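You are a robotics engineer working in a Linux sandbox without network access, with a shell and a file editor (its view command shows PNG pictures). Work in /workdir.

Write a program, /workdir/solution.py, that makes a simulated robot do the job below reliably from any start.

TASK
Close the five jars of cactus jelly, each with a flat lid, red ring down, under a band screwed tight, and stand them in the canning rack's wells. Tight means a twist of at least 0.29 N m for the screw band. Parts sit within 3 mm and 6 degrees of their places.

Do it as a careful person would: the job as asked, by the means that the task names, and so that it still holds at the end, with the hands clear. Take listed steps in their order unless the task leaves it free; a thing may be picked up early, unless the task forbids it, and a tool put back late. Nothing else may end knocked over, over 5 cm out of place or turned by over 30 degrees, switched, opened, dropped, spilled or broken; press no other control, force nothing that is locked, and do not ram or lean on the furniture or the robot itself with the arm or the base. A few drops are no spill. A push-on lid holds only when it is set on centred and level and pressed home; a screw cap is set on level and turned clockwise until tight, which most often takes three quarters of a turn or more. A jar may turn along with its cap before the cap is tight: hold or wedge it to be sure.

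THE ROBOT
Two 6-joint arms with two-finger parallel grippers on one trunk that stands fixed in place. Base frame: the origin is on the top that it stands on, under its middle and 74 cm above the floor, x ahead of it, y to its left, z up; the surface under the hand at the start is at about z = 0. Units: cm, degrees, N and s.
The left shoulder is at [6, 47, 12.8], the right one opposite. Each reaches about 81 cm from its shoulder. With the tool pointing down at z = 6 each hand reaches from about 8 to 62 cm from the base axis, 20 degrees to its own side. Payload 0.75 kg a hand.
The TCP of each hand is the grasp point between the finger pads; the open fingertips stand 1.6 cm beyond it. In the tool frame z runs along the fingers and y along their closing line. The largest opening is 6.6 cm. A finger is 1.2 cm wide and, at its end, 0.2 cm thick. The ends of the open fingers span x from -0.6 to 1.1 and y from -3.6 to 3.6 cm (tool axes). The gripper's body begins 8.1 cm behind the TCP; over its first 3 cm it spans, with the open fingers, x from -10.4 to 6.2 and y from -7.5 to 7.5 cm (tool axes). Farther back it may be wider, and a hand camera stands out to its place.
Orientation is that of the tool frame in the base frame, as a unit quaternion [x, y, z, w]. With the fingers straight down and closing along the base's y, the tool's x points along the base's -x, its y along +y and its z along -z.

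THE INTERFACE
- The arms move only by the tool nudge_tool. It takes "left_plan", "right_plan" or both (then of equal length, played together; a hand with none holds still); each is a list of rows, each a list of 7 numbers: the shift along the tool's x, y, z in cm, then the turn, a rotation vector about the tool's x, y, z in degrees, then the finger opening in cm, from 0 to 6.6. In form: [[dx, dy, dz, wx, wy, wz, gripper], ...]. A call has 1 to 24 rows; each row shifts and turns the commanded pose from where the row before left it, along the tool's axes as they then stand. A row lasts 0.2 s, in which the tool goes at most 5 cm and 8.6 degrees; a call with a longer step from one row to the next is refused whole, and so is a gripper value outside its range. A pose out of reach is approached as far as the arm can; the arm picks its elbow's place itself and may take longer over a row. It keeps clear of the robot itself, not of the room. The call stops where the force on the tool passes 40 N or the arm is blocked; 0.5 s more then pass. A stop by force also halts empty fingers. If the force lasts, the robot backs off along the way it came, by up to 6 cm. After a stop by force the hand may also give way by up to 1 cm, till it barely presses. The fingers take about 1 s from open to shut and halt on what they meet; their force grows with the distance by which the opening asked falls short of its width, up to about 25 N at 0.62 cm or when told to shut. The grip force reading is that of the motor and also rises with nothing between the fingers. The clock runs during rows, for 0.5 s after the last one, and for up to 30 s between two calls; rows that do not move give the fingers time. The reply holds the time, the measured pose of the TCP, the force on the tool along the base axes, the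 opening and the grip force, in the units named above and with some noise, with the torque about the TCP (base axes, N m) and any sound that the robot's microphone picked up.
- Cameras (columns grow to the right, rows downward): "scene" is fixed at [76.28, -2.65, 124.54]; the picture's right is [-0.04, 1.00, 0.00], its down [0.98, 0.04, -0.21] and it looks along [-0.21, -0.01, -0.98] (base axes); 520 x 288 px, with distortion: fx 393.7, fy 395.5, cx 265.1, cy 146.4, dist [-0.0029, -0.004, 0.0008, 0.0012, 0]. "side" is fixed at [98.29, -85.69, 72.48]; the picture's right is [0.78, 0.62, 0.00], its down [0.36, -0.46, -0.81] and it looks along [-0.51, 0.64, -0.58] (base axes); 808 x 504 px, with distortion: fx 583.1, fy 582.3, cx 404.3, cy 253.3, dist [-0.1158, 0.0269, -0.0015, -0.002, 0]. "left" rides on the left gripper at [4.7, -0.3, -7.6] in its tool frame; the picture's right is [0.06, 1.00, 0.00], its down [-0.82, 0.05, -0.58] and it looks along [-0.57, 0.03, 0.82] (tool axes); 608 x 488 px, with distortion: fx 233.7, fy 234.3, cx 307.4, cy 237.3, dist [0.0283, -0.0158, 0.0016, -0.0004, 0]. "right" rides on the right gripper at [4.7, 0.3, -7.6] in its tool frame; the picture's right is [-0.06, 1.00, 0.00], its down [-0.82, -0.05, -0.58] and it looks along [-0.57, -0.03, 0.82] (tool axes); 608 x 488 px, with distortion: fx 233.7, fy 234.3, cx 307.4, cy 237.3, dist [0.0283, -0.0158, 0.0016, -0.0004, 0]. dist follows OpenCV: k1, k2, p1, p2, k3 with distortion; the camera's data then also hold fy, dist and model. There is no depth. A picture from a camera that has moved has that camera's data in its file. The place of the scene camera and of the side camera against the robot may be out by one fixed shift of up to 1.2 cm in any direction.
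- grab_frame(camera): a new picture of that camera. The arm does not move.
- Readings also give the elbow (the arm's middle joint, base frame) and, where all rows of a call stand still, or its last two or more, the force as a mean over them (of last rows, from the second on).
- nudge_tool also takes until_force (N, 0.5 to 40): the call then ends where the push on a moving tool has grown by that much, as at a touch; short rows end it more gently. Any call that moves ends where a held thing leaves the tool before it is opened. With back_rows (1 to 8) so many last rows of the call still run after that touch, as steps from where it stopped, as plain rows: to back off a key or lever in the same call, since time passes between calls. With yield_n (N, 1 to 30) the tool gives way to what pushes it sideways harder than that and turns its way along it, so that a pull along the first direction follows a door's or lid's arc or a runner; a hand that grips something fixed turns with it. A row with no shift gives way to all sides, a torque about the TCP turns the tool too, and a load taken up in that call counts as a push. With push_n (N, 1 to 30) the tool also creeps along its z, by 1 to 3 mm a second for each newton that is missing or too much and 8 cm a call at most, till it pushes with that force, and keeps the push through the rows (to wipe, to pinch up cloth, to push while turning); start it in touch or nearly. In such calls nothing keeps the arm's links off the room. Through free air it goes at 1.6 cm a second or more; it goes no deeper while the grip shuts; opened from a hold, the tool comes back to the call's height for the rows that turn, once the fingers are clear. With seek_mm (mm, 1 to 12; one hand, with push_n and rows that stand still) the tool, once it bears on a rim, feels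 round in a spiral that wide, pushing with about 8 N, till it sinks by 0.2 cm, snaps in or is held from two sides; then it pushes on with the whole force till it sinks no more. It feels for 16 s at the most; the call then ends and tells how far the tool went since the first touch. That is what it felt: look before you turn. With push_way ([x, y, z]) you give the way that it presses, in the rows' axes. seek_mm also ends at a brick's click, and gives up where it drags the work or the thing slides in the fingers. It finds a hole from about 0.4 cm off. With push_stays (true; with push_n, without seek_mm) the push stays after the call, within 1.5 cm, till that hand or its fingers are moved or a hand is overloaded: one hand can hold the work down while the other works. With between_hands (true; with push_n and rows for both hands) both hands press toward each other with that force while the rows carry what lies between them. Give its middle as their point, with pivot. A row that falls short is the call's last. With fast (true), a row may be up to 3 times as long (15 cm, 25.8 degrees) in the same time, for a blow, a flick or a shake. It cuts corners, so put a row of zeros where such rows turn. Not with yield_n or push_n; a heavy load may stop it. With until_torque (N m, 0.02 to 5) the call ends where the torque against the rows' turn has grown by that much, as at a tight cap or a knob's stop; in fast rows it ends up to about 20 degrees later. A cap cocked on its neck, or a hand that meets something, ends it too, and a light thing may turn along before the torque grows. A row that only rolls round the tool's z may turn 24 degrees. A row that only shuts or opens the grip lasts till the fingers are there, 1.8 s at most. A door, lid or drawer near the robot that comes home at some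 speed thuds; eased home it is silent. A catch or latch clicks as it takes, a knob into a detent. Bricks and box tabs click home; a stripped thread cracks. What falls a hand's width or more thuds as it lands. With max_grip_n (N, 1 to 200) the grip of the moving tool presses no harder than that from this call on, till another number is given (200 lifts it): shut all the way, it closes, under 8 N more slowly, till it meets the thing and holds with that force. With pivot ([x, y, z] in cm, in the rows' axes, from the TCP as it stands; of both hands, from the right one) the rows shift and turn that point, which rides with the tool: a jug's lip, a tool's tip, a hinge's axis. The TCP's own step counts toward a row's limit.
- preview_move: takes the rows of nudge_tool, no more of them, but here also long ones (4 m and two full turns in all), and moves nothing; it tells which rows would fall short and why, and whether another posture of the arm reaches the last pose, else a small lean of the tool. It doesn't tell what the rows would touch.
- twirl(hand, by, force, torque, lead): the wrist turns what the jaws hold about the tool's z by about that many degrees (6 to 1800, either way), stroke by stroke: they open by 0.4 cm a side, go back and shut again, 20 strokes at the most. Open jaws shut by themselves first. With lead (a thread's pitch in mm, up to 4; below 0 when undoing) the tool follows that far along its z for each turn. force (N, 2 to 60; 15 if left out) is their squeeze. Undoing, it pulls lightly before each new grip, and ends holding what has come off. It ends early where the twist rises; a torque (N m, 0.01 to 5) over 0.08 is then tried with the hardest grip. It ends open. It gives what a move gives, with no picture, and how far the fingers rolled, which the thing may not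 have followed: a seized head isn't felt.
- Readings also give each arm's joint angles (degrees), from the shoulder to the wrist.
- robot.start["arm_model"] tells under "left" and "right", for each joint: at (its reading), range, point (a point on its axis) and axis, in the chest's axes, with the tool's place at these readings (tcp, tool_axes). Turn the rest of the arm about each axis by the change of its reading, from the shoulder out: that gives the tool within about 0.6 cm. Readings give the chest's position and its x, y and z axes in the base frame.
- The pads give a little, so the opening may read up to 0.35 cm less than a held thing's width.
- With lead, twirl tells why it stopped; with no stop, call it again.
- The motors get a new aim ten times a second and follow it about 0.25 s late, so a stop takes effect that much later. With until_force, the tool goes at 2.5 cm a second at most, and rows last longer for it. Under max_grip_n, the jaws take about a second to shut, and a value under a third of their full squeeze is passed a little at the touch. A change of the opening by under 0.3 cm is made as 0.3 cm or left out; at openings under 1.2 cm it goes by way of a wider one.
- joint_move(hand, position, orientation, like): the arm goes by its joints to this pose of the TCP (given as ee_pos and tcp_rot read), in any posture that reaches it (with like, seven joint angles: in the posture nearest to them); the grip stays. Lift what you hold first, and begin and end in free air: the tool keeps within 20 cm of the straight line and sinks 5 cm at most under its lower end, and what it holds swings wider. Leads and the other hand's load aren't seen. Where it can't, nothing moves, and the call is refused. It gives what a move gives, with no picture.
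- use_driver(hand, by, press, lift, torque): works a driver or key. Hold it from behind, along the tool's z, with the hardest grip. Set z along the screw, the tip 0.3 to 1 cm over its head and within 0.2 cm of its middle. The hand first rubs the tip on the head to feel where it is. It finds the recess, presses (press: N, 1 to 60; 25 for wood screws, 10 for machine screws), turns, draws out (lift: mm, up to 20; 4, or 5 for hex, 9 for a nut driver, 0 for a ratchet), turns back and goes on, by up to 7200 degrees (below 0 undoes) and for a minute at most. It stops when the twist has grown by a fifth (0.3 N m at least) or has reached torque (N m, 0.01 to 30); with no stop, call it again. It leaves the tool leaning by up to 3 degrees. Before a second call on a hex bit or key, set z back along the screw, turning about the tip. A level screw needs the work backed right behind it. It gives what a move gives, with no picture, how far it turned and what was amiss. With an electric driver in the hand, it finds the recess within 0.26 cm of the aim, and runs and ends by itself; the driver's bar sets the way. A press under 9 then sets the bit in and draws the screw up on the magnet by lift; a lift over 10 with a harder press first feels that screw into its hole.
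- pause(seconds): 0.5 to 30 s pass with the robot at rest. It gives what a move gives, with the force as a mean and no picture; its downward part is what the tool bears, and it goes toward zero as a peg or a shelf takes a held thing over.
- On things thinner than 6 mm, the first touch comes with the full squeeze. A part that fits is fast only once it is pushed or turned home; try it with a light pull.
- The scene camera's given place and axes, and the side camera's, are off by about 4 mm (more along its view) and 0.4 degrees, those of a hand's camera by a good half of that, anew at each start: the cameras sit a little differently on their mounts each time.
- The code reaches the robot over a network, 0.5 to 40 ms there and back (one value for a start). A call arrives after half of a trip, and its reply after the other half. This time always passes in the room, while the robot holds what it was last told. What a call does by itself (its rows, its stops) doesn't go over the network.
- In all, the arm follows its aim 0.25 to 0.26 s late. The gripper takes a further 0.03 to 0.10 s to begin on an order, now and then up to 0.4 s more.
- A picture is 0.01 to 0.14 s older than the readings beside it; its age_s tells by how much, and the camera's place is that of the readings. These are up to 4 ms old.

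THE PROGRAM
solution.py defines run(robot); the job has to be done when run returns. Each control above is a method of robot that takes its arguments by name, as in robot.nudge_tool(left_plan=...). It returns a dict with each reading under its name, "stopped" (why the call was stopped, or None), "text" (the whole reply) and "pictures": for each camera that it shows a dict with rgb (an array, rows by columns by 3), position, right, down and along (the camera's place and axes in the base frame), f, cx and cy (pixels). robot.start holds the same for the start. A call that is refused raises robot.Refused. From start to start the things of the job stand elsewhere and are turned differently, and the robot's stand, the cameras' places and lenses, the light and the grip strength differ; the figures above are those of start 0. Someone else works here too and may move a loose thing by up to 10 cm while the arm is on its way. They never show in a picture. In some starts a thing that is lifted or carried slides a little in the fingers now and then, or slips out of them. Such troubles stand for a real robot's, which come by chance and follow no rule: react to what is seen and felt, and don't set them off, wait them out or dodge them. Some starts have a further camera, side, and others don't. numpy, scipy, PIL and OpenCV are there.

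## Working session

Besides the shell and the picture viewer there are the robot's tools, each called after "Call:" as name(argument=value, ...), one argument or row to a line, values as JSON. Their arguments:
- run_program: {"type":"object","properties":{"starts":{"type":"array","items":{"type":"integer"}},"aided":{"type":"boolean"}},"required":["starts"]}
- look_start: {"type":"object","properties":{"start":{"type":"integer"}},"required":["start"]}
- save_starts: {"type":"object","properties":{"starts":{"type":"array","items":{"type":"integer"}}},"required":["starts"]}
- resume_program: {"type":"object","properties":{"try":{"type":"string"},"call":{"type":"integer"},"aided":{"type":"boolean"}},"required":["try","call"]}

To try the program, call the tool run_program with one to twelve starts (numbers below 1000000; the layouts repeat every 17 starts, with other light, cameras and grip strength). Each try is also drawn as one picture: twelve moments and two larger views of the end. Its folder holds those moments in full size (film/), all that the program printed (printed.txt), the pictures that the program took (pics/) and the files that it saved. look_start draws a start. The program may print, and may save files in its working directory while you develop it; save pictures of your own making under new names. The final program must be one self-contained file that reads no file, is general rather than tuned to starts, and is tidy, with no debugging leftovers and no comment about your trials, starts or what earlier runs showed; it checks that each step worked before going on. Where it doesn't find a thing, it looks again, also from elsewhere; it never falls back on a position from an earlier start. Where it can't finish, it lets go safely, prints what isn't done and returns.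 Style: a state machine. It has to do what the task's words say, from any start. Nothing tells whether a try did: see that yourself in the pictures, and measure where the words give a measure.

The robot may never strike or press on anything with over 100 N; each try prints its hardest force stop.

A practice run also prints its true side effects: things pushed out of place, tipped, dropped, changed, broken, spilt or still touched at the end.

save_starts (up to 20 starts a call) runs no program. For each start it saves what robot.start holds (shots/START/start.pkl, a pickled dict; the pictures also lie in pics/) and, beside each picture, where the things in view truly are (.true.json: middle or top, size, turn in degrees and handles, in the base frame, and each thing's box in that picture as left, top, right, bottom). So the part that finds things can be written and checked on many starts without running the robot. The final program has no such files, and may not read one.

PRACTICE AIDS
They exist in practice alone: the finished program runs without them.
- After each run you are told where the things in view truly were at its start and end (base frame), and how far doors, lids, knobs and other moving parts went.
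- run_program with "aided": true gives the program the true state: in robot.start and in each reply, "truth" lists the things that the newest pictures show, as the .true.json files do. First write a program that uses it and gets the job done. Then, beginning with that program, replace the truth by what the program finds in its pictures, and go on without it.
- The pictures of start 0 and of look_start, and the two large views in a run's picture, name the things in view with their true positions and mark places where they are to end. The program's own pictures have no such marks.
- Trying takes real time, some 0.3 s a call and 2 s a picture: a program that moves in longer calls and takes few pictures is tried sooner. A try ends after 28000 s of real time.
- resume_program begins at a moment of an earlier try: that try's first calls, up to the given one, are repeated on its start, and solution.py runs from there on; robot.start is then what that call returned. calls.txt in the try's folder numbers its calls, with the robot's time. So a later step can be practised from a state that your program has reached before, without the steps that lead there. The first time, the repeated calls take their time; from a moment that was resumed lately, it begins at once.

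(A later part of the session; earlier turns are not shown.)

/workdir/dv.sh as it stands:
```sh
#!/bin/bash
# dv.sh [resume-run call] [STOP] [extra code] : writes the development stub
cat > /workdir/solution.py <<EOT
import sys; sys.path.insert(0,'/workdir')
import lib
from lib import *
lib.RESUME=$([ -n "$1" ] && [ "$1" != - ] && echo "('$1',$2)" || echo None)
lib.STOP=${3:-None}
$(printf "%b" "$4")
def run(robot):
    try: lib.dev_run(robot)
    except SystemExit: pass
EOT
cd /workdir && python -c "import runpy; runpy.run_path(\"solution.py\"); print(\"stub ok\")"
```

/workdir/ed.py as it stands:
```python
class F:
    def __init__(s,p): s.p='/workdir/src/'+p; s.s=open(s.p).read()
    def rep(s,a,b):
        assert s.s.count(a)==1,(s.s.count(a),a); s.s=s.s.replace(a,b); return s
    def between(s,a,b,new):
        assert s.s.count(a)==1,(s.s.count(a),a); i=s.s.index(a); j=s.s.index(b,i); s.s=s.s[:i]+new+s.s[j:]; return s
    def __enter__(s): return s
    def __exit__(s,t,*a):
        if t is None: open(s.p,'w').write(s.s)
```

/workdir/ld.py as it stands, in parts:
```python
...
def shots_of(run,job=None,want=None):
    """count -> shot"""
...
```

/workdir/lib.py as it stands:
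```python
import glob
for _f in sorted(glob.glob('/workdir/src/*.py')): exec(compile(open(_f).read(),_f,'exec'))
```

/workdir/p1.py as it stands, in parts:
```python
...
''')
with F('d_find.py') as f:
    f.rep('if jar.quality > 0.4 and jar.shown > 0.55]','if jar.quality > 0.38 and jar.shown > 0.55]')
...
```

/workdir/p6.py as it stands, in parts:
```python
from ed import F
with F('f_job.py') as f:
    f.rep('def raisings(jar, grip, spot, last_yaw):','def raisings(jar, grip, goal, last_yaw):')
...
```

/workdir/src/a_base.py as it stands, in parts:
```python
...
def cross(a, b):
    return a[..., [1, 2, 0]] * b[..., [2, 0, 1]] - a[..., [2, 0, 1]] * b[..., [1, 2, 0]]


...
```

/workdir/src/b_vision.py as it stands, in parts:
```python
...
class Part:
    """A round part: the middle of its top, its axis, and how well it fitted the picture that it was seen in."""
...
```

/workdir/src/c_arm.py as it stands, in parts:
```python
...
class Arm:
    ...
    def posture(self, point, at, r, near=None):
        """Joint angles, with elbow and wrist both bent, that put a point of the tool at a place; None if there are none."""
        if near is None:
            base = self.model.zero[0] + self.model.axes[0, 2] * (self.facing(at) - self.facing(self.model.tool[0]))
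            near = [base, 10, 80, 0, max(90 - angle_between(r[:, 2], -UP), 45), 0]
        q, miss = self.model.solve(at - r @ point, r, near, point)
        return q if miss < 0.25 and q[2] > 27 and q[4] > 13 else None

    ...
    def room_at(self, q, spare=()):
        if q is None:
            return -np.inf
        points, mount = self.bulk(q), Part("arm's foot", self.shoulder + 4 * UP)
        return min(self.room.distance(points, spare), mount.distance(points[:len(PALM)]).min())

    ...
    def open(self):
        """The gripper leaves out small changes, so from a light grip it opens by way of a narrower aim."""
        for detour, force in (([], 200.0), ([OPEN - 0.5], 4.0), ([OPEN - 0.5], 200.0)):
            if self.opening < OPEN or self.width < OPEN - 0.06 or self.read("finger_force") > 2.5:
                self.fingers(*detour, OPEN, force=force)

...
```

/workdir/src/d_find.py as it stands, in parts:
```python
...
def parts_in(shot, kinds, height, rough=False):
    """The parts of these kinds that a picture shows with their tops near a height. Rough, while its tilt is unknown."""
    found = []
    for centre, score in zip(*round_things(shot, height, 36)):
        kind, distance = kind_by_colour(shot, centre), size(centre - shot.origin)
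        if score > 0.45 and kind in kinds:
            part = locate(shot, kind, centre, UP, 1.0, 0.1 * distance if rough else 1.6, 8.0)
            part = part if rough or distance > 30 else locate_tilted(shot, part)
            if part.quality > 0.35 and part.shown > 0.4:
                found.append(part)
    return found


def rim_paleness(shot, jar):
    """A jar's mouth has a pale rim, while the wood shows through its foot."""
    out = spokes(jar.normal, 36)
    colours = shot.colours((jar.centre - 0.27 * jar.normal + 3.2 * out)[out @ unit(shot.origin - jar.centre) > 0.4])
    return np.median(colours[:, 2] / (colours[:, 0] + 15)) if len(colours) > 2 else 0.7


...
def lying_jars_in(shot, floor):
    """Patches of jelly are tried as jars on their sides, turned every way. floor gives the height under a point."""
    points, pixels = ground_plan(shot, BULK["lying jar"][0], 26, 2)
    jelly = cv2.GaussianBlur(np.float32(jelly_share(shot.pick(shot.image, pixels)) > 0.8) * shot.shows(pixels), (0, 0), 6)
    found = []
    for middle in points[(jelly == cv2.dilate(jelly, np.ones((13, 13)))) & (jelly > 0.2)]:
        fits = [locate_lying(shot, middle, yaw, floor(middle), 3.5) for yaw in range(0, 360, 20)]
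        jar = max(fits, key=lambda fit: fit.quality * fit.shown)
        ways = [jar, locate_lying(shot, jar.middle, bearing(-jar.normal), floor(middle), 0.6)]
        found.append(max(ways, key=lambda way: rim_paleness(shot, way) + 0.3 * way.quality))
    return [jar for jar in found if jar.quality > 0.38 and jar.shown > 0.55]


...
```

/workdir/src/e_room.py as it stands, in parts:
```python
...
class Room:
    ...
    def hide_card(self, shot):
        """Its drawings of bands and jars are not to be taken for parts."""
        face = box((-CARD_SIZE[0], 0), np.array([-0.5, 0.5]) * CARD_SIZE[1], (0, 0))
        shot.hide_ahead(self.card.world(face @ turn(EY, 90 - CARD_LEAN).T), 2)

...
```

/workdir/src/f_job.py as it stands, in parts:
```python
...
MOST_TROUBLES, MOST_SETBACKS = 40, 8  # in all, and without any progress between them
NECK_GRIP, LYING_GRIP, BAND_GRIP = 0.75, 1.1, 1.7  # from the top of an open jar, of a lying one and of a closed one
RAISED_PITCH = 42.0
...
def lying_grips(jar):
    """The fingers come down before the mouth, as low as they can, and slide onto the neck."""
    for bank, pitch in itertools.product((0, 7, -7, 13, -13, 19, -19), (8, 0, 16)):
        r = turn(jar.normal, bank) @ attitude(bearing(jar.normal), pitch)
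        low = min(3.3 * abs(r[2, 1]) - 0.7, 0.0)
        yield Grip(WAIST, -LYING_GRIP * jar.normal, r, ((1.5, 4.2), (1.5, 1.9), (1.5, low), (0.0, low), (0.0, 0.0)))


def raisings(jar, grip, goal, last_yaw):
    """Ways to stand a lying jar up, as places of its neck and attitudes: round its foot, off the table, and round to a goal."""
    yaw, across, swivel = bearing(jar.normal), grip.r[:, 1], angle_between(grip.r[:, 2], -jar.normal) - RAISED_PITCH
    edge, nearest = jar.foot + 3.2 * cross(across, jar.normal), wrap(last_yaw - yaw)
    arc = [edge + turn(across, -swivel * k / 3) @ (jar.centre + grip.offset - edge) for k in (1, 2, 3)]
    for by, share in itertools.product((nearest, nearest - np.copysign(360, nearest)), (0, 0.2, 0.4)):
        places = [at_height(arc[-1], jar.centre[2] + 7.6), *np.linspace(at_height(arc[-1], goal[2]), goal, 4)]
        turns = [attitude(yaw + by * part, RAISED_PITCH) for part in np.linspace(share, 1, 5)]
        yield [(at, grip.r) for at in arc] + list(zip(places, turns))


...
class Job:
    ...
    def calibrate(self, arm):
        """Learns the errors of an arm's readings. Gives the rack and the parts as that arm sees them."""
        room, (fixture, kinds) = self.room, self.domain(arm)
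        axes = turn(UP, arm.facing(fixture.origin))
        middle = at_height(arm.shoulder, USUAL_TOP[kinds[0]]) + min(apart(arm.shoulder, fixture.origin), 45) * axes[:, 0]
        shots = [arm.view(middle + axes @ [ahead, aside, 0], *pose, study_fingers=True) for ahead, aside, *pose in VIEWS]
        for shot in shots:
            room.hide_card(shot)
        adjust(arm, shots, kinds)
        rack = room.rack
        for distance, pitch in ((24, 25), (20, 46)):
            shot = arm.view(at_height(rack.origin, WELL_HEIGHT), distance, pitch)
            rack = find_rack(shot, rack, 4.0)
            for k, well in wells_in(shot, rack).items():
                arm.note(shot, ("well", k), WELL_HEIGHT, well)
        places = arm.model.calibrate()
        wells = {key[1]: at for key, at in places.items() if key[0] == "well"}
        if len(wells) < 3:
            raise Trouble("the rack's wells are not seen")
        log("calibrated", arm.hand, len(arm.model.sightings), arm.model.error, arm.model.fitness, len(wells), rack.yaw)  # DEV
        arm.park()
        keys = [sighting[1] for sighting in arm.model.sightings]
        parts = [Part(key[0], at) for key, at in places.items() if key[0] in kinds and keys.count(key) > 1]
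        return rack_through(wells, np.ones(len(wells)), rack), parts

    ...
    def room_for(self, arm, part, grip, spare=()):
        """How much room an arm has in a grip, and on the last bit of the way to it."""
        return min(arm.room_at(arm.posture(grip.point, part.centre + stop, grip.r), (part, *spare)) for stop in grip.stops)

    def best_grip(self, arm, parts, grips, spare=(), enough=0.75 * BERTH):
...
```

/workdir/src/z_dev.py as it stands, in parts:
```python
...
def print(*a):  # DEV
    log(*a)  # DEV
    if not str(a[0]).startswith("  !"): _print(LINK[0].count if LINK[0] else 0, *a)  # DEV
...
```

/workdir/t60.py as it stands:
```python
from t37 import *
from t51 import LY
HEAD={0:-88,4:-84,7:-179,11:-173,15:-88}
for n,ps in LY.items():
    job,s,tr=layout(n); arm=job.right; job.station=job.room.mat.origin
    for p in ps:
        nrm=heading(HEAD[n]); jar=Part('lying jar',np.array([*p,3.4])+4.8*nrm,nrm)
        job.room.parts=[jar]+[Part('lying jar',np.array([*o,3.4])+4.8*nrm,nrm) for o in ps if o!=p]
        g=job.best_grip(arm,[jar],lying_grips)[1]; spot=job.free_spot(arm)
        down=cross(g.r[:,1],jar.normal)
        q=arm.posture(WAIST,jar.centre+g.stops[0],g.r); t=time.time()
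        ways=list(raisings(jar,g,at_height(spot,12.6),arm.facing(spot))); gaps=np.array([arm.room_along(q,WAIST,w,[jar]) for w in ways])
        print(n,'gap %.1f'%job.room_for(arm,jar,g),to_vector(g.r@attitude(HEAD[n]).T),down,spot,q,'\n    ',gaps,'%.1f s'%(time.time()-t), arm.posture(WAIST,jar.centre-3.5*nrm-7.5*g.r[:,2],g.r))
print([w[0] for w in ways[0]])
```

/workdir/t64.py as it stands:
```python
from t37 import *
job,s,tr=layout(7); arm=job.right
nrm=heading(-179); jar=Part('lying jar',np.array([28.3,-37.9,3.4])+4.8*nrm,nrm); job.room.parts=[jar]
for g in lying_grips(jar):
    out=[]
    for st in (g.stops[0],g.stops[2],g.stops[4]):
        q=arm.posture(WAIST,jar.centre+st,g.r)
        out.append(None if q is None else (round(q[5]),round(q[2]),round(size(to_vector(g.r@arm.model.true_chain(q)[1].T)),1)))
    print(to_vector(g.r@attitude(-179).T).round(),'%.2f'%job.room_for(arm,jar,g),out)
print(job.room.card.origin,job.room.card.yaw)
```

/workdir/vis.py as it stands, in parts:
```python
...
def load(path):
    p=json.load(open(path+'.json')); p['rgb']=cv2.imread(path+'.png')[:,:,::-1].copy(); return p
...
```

```bash
cd /workdir && python - <<'E'
from ed import *
with F('f_job.py') as f:
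    f.rep("NECK_GRIP, LYING_GRIP, BAND_GRIP = 0.75, 1.1, 1.7","NECK_GRIP, LYING_GRIP, BAND_GRIP = 0.75, 1.7, 1.7")
    f.rep("itertools.product((0, 7, -7, 13, -13, 19, -19), (8, 0, 16))","itertools.product((0, 3, -3, 7, -7, 13, -13, 19, -19), (8, 0, 16))")
    f.rep("((1.5, 4.2), (1.5, 1.9), (1.5, low), (0.0, low), (0.0, 0.0))","((2.1, 4.2), (2.1, 1.9), (2.1, low), (0.0, low), (0.0, 0.0))")
    f.rep("edge, nearest = jar.foot + 3.2 * cross(across, jar.normal), wrap","edge, nearest = jar.foot + 0.6 * jar.normal + 3.39 * cross(across, jar.normal), wrap")
    f.rep("""        keys = [sighting[1] for sighting in arm.model.sightings]
        parts = [Part(key[0], at) for key, at in places.items() if key[0] in kinds and keys.count(key) > 1]
""","""        parts = [Part(key[0], at) for key, at in places.items() if key[0] in kinds]
""")
with F('d_find.py') as f:
    f.rep("if part.quality > 0.35 and part.shown > 0.4:","if part.quality > (0.48 if kind == \"jar\" else 0.35) and part.shown > 0.4:")
    f.rep("if jar.quality > 0.38 and jar.shown > 0.55]","if jar.quality > 0.38 and jar.shown > 0.55 and rim_paleness(shot, jar) > 0.62]")
E
OMP_NUM_THREADS=1 python -u t60.py 3; OMP_NUM_THREADS=1 python -u t64.py 3; grep -n "new lying" runs/085*/log.txt
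```

```text
0 gap 13.6 [-8.   -0.28  0.  ] [ 0.  0. -1.] [ 52.41 -33.73   1.  ] [-26.33  -3.94 126.17  -8.63  54.28  66.45] 
     [0.5  0.47 0.38 -inf -inf -inf] 0.2 s [-17.15 -10.8  126.52  -8.52  61.91  74.67]
4 gap 22.9 [ -6.57 -13.74  -0.91] [ 0.22  0.02 -0.97] [ 52.72 -36.45   1.  ] [-20.07  54.94  32.29  -1.55  77.65  64.92] 
     [0.52 0.52 0.52 -inf -inf -inf] 0.2 s [-16.16  41.8   51.16  -2.66  72.06  69.18]
7 gap 0.5 [ 6.67 16.1   0.98] [-0.    0.12 -0.99] [ 53.18 -39.56   1.  ] [  17.61  -16.08  139.92   11.71   70.09 -169.78] 
     [0.51 0.51 0.51 -inf -inf -inf] 0.6 s [  12.37   -8.8   126.26    9.99   77.2  -172.  ]
11 gap 1.7 [ 1.01 16.24  0.42] [-0.01  0.05 -1.  ] [ 51.27 -32.42   1.  ] [-19.21 -17.71 141.04  -4.59  72.38 155.3 ] 
     [-inf -inf -inf 0.51 0.51 0.48] 0.3 s [-14.36 -10.24 127.36  -3.11  78.85 159.18]
15 gap 2.6 [-8.   -0.28  0.  ] [ 0.  0. -1.] [ 52.08 -33.44   1.  ] [-21.22  17.32  97.39  -8.26  62.38  70.36] 
     [0.52 0.5  0.44 -inf -inf -inf] 0.2 s [-14.73  12.05  98.51  -8.26  67.33  76.25]
15 gap 2.6 [-8.   -0.28  0.  ] [ 0.  0. -1.] [ 52.08 -33.44   1.  ] [-29.27  -0.55 122.16  -8.36  54.52  63.29] 
     [0.48 0.45 0.35 -inf -inf -inf] 0.3 s [-20.88  -7.66 123.27  -8.34  61.52  70.86]
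[array([ 33.16, -60.13,   5.56]), array([ 33.08, -58.05,   7.13]), array([ 33.  , -55.57,   7.96]), array([ 33.  , -55.57,  11.  ]), array([ 33.  , -55.57,  12.6 ]), array([ 39.36, -48.19,  12.6 ]), array([ 45.72, -40.82,  12.6 ]), array([ 52.08, -33.44,  12.6 ])]
[-0.  8.  0.] -0.20 [(-157, 142, 0.0), (-158, 147, 0.0), (-160, 143, 0.0)]
[0. 0. 0.] -0.15 [(-151, 146, 0.0), (-151, 152, 0.0), (-154, 148, 0.0)]
[-0. 16. -0.] -0.26 [(-161, 138, 0.0), (-162, 143, 0.0), (-163, 139, 0.0)]
[-3.  8. -0.] -0.44 [(-153, 142, 0.0), (-153, 146, 0.0), (-155, 142, 0.0)]
[-3. -0. -0.] -0.46 [(-147, 146, 0.0), (-146, 151, 0.0), (-149, 147, 0.0)]
[-3. 16. -0.] -0.48 [(-157, 138, 0.0), (-158, 142, 0.0), (-159, 138, 0.0)]
[3. 8. 0.] 0.06 [(-161, 143, 0.0), (-163, 148, 0.0), (-164, 144, 0.0)]
[ 3.  0. -0.] 0.13 [(-156, 147, 0.0), (-157, 152, 0.0), (-160, 149, 0.0)]
[ 3. 16.  0.] -0.00 [(-165, 139, 0.0), (-167, 143, 0.0), (-168, 139, 0.0)]
[-7.  8. -0.] -0.50 [(-148, 141, 0.0), (-147, 145, 0.0), (-150, 141, 0.0)]
[-7. -0. -0.] -0.49 [(-142, 144, 0.0), (-140, 149, 0.0), (-143, 146, 0.0)]
[-7. 16. -1.] -0.48 [(-152, 137, 0.0), (-153, 141, 0.0), (-154, 137, 0.0)]
[7. 8. 0.] 0.45 [(-167, 144, 0.0), (-170, 149, 0.0), (-171, 145, 0.0)]
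[ 7.  0. -0.] 0.07 [(-162, 148, 0.0), (-165, 153, 0.0), (-167, 150, 0.0)]
[ 7. 16.  1.] 0.48 [(-170, 140, 0.0), (-172, 144, 0.5), (-172, 140, 1.3)]
[-13.   8.  -1.] -0.44 [(-141, 139, 0.0), (-140, 143, 0.0), (-142, 140, 0.0)]
[-13.  -0.  -0.] -0.42 [(-135, 143, 0.0), (-133, 147, 0.0), (-136, 144, 0.0)]
[-13.  16.  -2.] -0.44 [(-146, 135, 0.0), (-145, 139, 0.0), (-147, 135, 0.0)]
[13.  8.  1.] -inf [(-172, 145, 4.0), None, None]
[13.  0. -0.] -inf [(-172, 150, 0.9), (-172, 154, 5.4), None]
[13. 16.  2.] -inf [None, None, None]
[-19.   8.  -1.] -0.48 [(-135, 137, 0.0), (-134, 141, 0.0), (-136, 138, 0.0)]
[-19.  -0.   0.] -0.50 [(-130, 141, 0.0), (-126, 145, 0.0), (-129, 142, 0.0)]
[-19.  16.  -3.] -0.50 [(-140, 134, 0.0), (-139, 137, 0.0), (-141, 134, 0.0)]
[19.  8.  1.] -inf [None, None, None]
[19.  0. -0.] -inf [None, None, None]
[19. 16.  3.] -inf [None, None, None]
[31.  -9.9  0. ] -3.375
runs/085_start0/log.txt:7:55 new lying jar [ 32.73 -61.25   3.4 ] lean 90.0 q 0.64 0.76 | true [32.1, -56.2, 3.4] d [ 0.44 -0.25 -0.  ] tilt 90
runs/085_start11/log.txt:9:68 new lying jar [ 22.68 -54.02   3.4 ] lean 90.0 q 0.47 0.72 | true [27.3, -53.0, 3.4] d [ 0.13 -0.3  -0.  ] tilt 90
runs/085_start15/log.txt:8:60 new lying jar [ 32.85 -63.56   3.4 ] lean 90.0 q 0.65 0.68 | true [33.1, -58.5, 3.4] d [-0.17 -0.26 -0.  ] tilt 90
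runs/085_start15/log.txt:9:60 new lying jar [ 44.67 -63.61   3.4 ] lean 90.0 q 0.62 1.00 | true [44.9, -58.4, 3.4] d [-0.14 -0.41 -0.  ] tilt 90
runs/085_start4/log.txt:9:66 new lying jar [ 63.55 -68.47   3.4 ] lean 90.0 q 0.53 0.70 | true [64.4, -62.7, 3.4] d [-1.24 -0.98 -0.  ] tilt 90
runs/085_start4/log.txt:10:66 new lying jar [ 72.24 -28.32   4.4 ] lean 90.0 q 0.41 0.77 | true [67.0, -29.1, 5.8] d [ 0.68 -0.73 -1.4 ] tilt 0
runs/085_start7/log.txt:9:70 new lying jar [ 22.8  -38.39   3.4 ] lean 90.0 q 0.53 1.00 | true [28.3, -37.9, 3.4] d [-0.71 -0.38 -0.  ] tilt 90
```

```bash
cd /workdir && python - <<'E'
from ed import *
with F('f_job.py') as f:
    f.rep("""        return min(arm.room_at(arm.posture(grip.point, part.centre + stop, grip.r), (part, *spare)) for stop in grip.stops)
""","""        postures = [arm.posture(grip.point, part.centre + stop, grip.r) for stop in grip.stops]
        return min(-np.inf if q is None else min(arm.room_at(q, (part, *spare)), 0.1 * (169 - abs(q[5]))) for q in postures)
""")
E
cat ld.py; cat > t65.py <<'E'
from ld import *
import lib
for run,call in (('085_start0',55),('085_start11',68),('085_start15',60),('085_start4',66),('085_start7',70)):
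    sh=shots_of(run)
    shot=sh[call] if isinstance(sh,dict) else None
    import glob,pickle
    st=sorted(glob.glob('runs/%s/state_*.pkl'%run),key=lambda s:int(s.split('_')[-1][:-4]))[1]
    job,_=pickle.load(open(st,'rb'))
    job.room.hide_card(shot)
    for j in lying_jars_in(shot,job.room.floor): print(run,j.middle,'%.2f %.2f pale %.2f'%(j.quality,j.shown,rim_paleness(shot,j)))
E
OMP_NUM_THREADS=1 python -u t65.py
```

```text
from lib import *; import builtins; print=builtins.print
import glob,json,os
def folder(run): return '/workdir/runs/'+run if os.path.isdir('/workdir/runs/'+run) else sorted(glob.glob('/workdir/runs/%s*'%run))[0]
def job_of(run,call=None):
    d=folder(run); calls=sorted(int(f.split('_')[-1][:-4]) for f in glob.glob(d+'/state_*.pkl'))
    return pickle.load(open(d+'/state_%d.pkl'%(calls[-1] if call is None else call),'rb'))[0]
def shots_of(run,job=None,want=None):
    """count -> shot"""
    d=folder(run); out={}
    pics=[f for f in sorted(glob.glob(d+'/pics/*.png'),key=lambda f:int(os.path.basename(f).split('_')[0])) if not os.path.basename(f).startswith('000_')]
    grabs=[int(l.split()[0]) for l in open(d+'/calls.txt') if 'grab_frame' in l][-len(pics):]
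    by=dict(zip(grabs,pics))
    for count,hand,origin,axes,tool,q,width,focal,middle,dist,held in pickle.load(open(d+'/shots.pkl','rb')):
        if count not in by or want and not want(count,held): continue
        f=by[count]; assert hand in f,(f,hand)
        sh=Shot(dict(rgb=cv2.imread(f)[...,::-1],position=origin,right=axes[0],down=axes[1],along=axes[2],f=focal[0],fy=focal[1],cx=middle[0],cy=middle[1],dist=dist))
        sh.tool,sh.q,sh.hand,sh.width,sh.file=tool,q,hand,width,f; sh.held=held and Part(*held)
        sh.hide_fingers(*tool,width)
        if job: getattr(job,hand).place(sh)
        out[count]=sh
    return out
def canvas(sh,zoom=1): return cv2.resize(np.ascontiguousarray(sh.image[...,::-1]).astype(np.uint8),None,fx=zoom,fy=zoom,interpolation=cv2.INTER_CUBIC)
def dots(im,sh,pts,zoom=1,col=(0,255,0)):
    for p in (sh.project(pts)+.5)*zoom-.5:
        if np.abs(p).max()<5000: cv2.circle(im,(int(p[0]*16),int(p[1]*16)),20,col,-1,8,4)
def sheet(ims,cols,name='w/a.png'):
    H=max(i.shape[0] for i in ims);W=max(i.shape[1] for i in ims)
    out=np.zeros((H*((len(ims)+cols-1)//cols),W*cols,3),np.uint8)
    for k,i in enumerate(ims): out[k//cols*H:k//cols*H+i.shape[0],k%cols*W:k%cols*W+i.shape[1]]=i
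    cv2.imwrite('/workdir/'+name,out)
085_start0 [ 32.54 -56.45   3.4 ] 0.64 0.76 pale 0.84
085_start11 [ 27.43 -53.3    3.4 ] 0.47 0.72 pale 0.76
085_start15 [ 32.93 -58.76   3.4 ] 0.65 0.68 pale 0.70
085_start15 [ 32.78 -34.11   4.4 ] 0.39 0.95 pale 0.77
085_start15 [ 44.76 -58.81   3.4 ] 0.62 1.00 pale 0.70
085_start4 [ 63.16 -63.68   3.4 ] 0.53 0.70 pale 0.79
085_start4 [ 67.68 -29.83   4.4 ] 0.41 0.77 pale 0.75
085_start7 [ 27.59 -38.28   3.4 ] 0.53 1.00 pale 0.89
```

```bash
cd /workdir && python - <<'E'
from ed import *
with F('d_find.py') as f:
    f.rep("if jar.quality > 0.38 and jar.shown > 0.55 and rim_paleness(shot, jar) > 0.62]","if jar.quality > 0.43 and jar.shown > 0.55]")
E
OMP_NUM_THREADS=1 python -u t60.py 3 | grep gap; cp -r src old/src_086; ./dv.sh - - None
```

```text
0 gap 9.6 [-8.   -0.28  0.  ] [ 0.  0. -1.] [ 52.41 -33.73   1.  ] [-26.33  -3.94 126.17  -8.63  54.28  66.45] 
4 gap 10.2 [ -6.57 -13.74  -0.91] [ 0.22  0.02 -0.97] [ 52.72 -36.45   1.  ] [-20.07  54.94  32.29  -1.55  77.65  64.92] 
7 gap 0.1 [ 3.    0.05 -0.  ] [-0.    0.05 -1.  ] [ 53.18 -39.56   1.  ] [  26.72  -26.67  147.11    3.16   58.26 -155.97] 
11 gap 1.6 [ 4.96 16.71  0.98] [-0.01  0.12 -0.99] [ 51.27 -32.42   1.  ] [-22.28 -16.31 140.07  -1.93  73.54 150.5 ] 
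15 gap 2.6 [-8.   -0.28  0.  ] [ 0.  0. -1.] [ 52.08 -33.44   1.  ] [-21.22  17.32  97.39  -8.26  62.38  70.36] 
15 gap 2.6 [-8.   -0.28  0.  ] [ 0.  0. -1.] [ 52.08 -33.44   1.  ] [-29.27  -0.55 122.16  -8.36  54.52  63.29] 
stub ok
```

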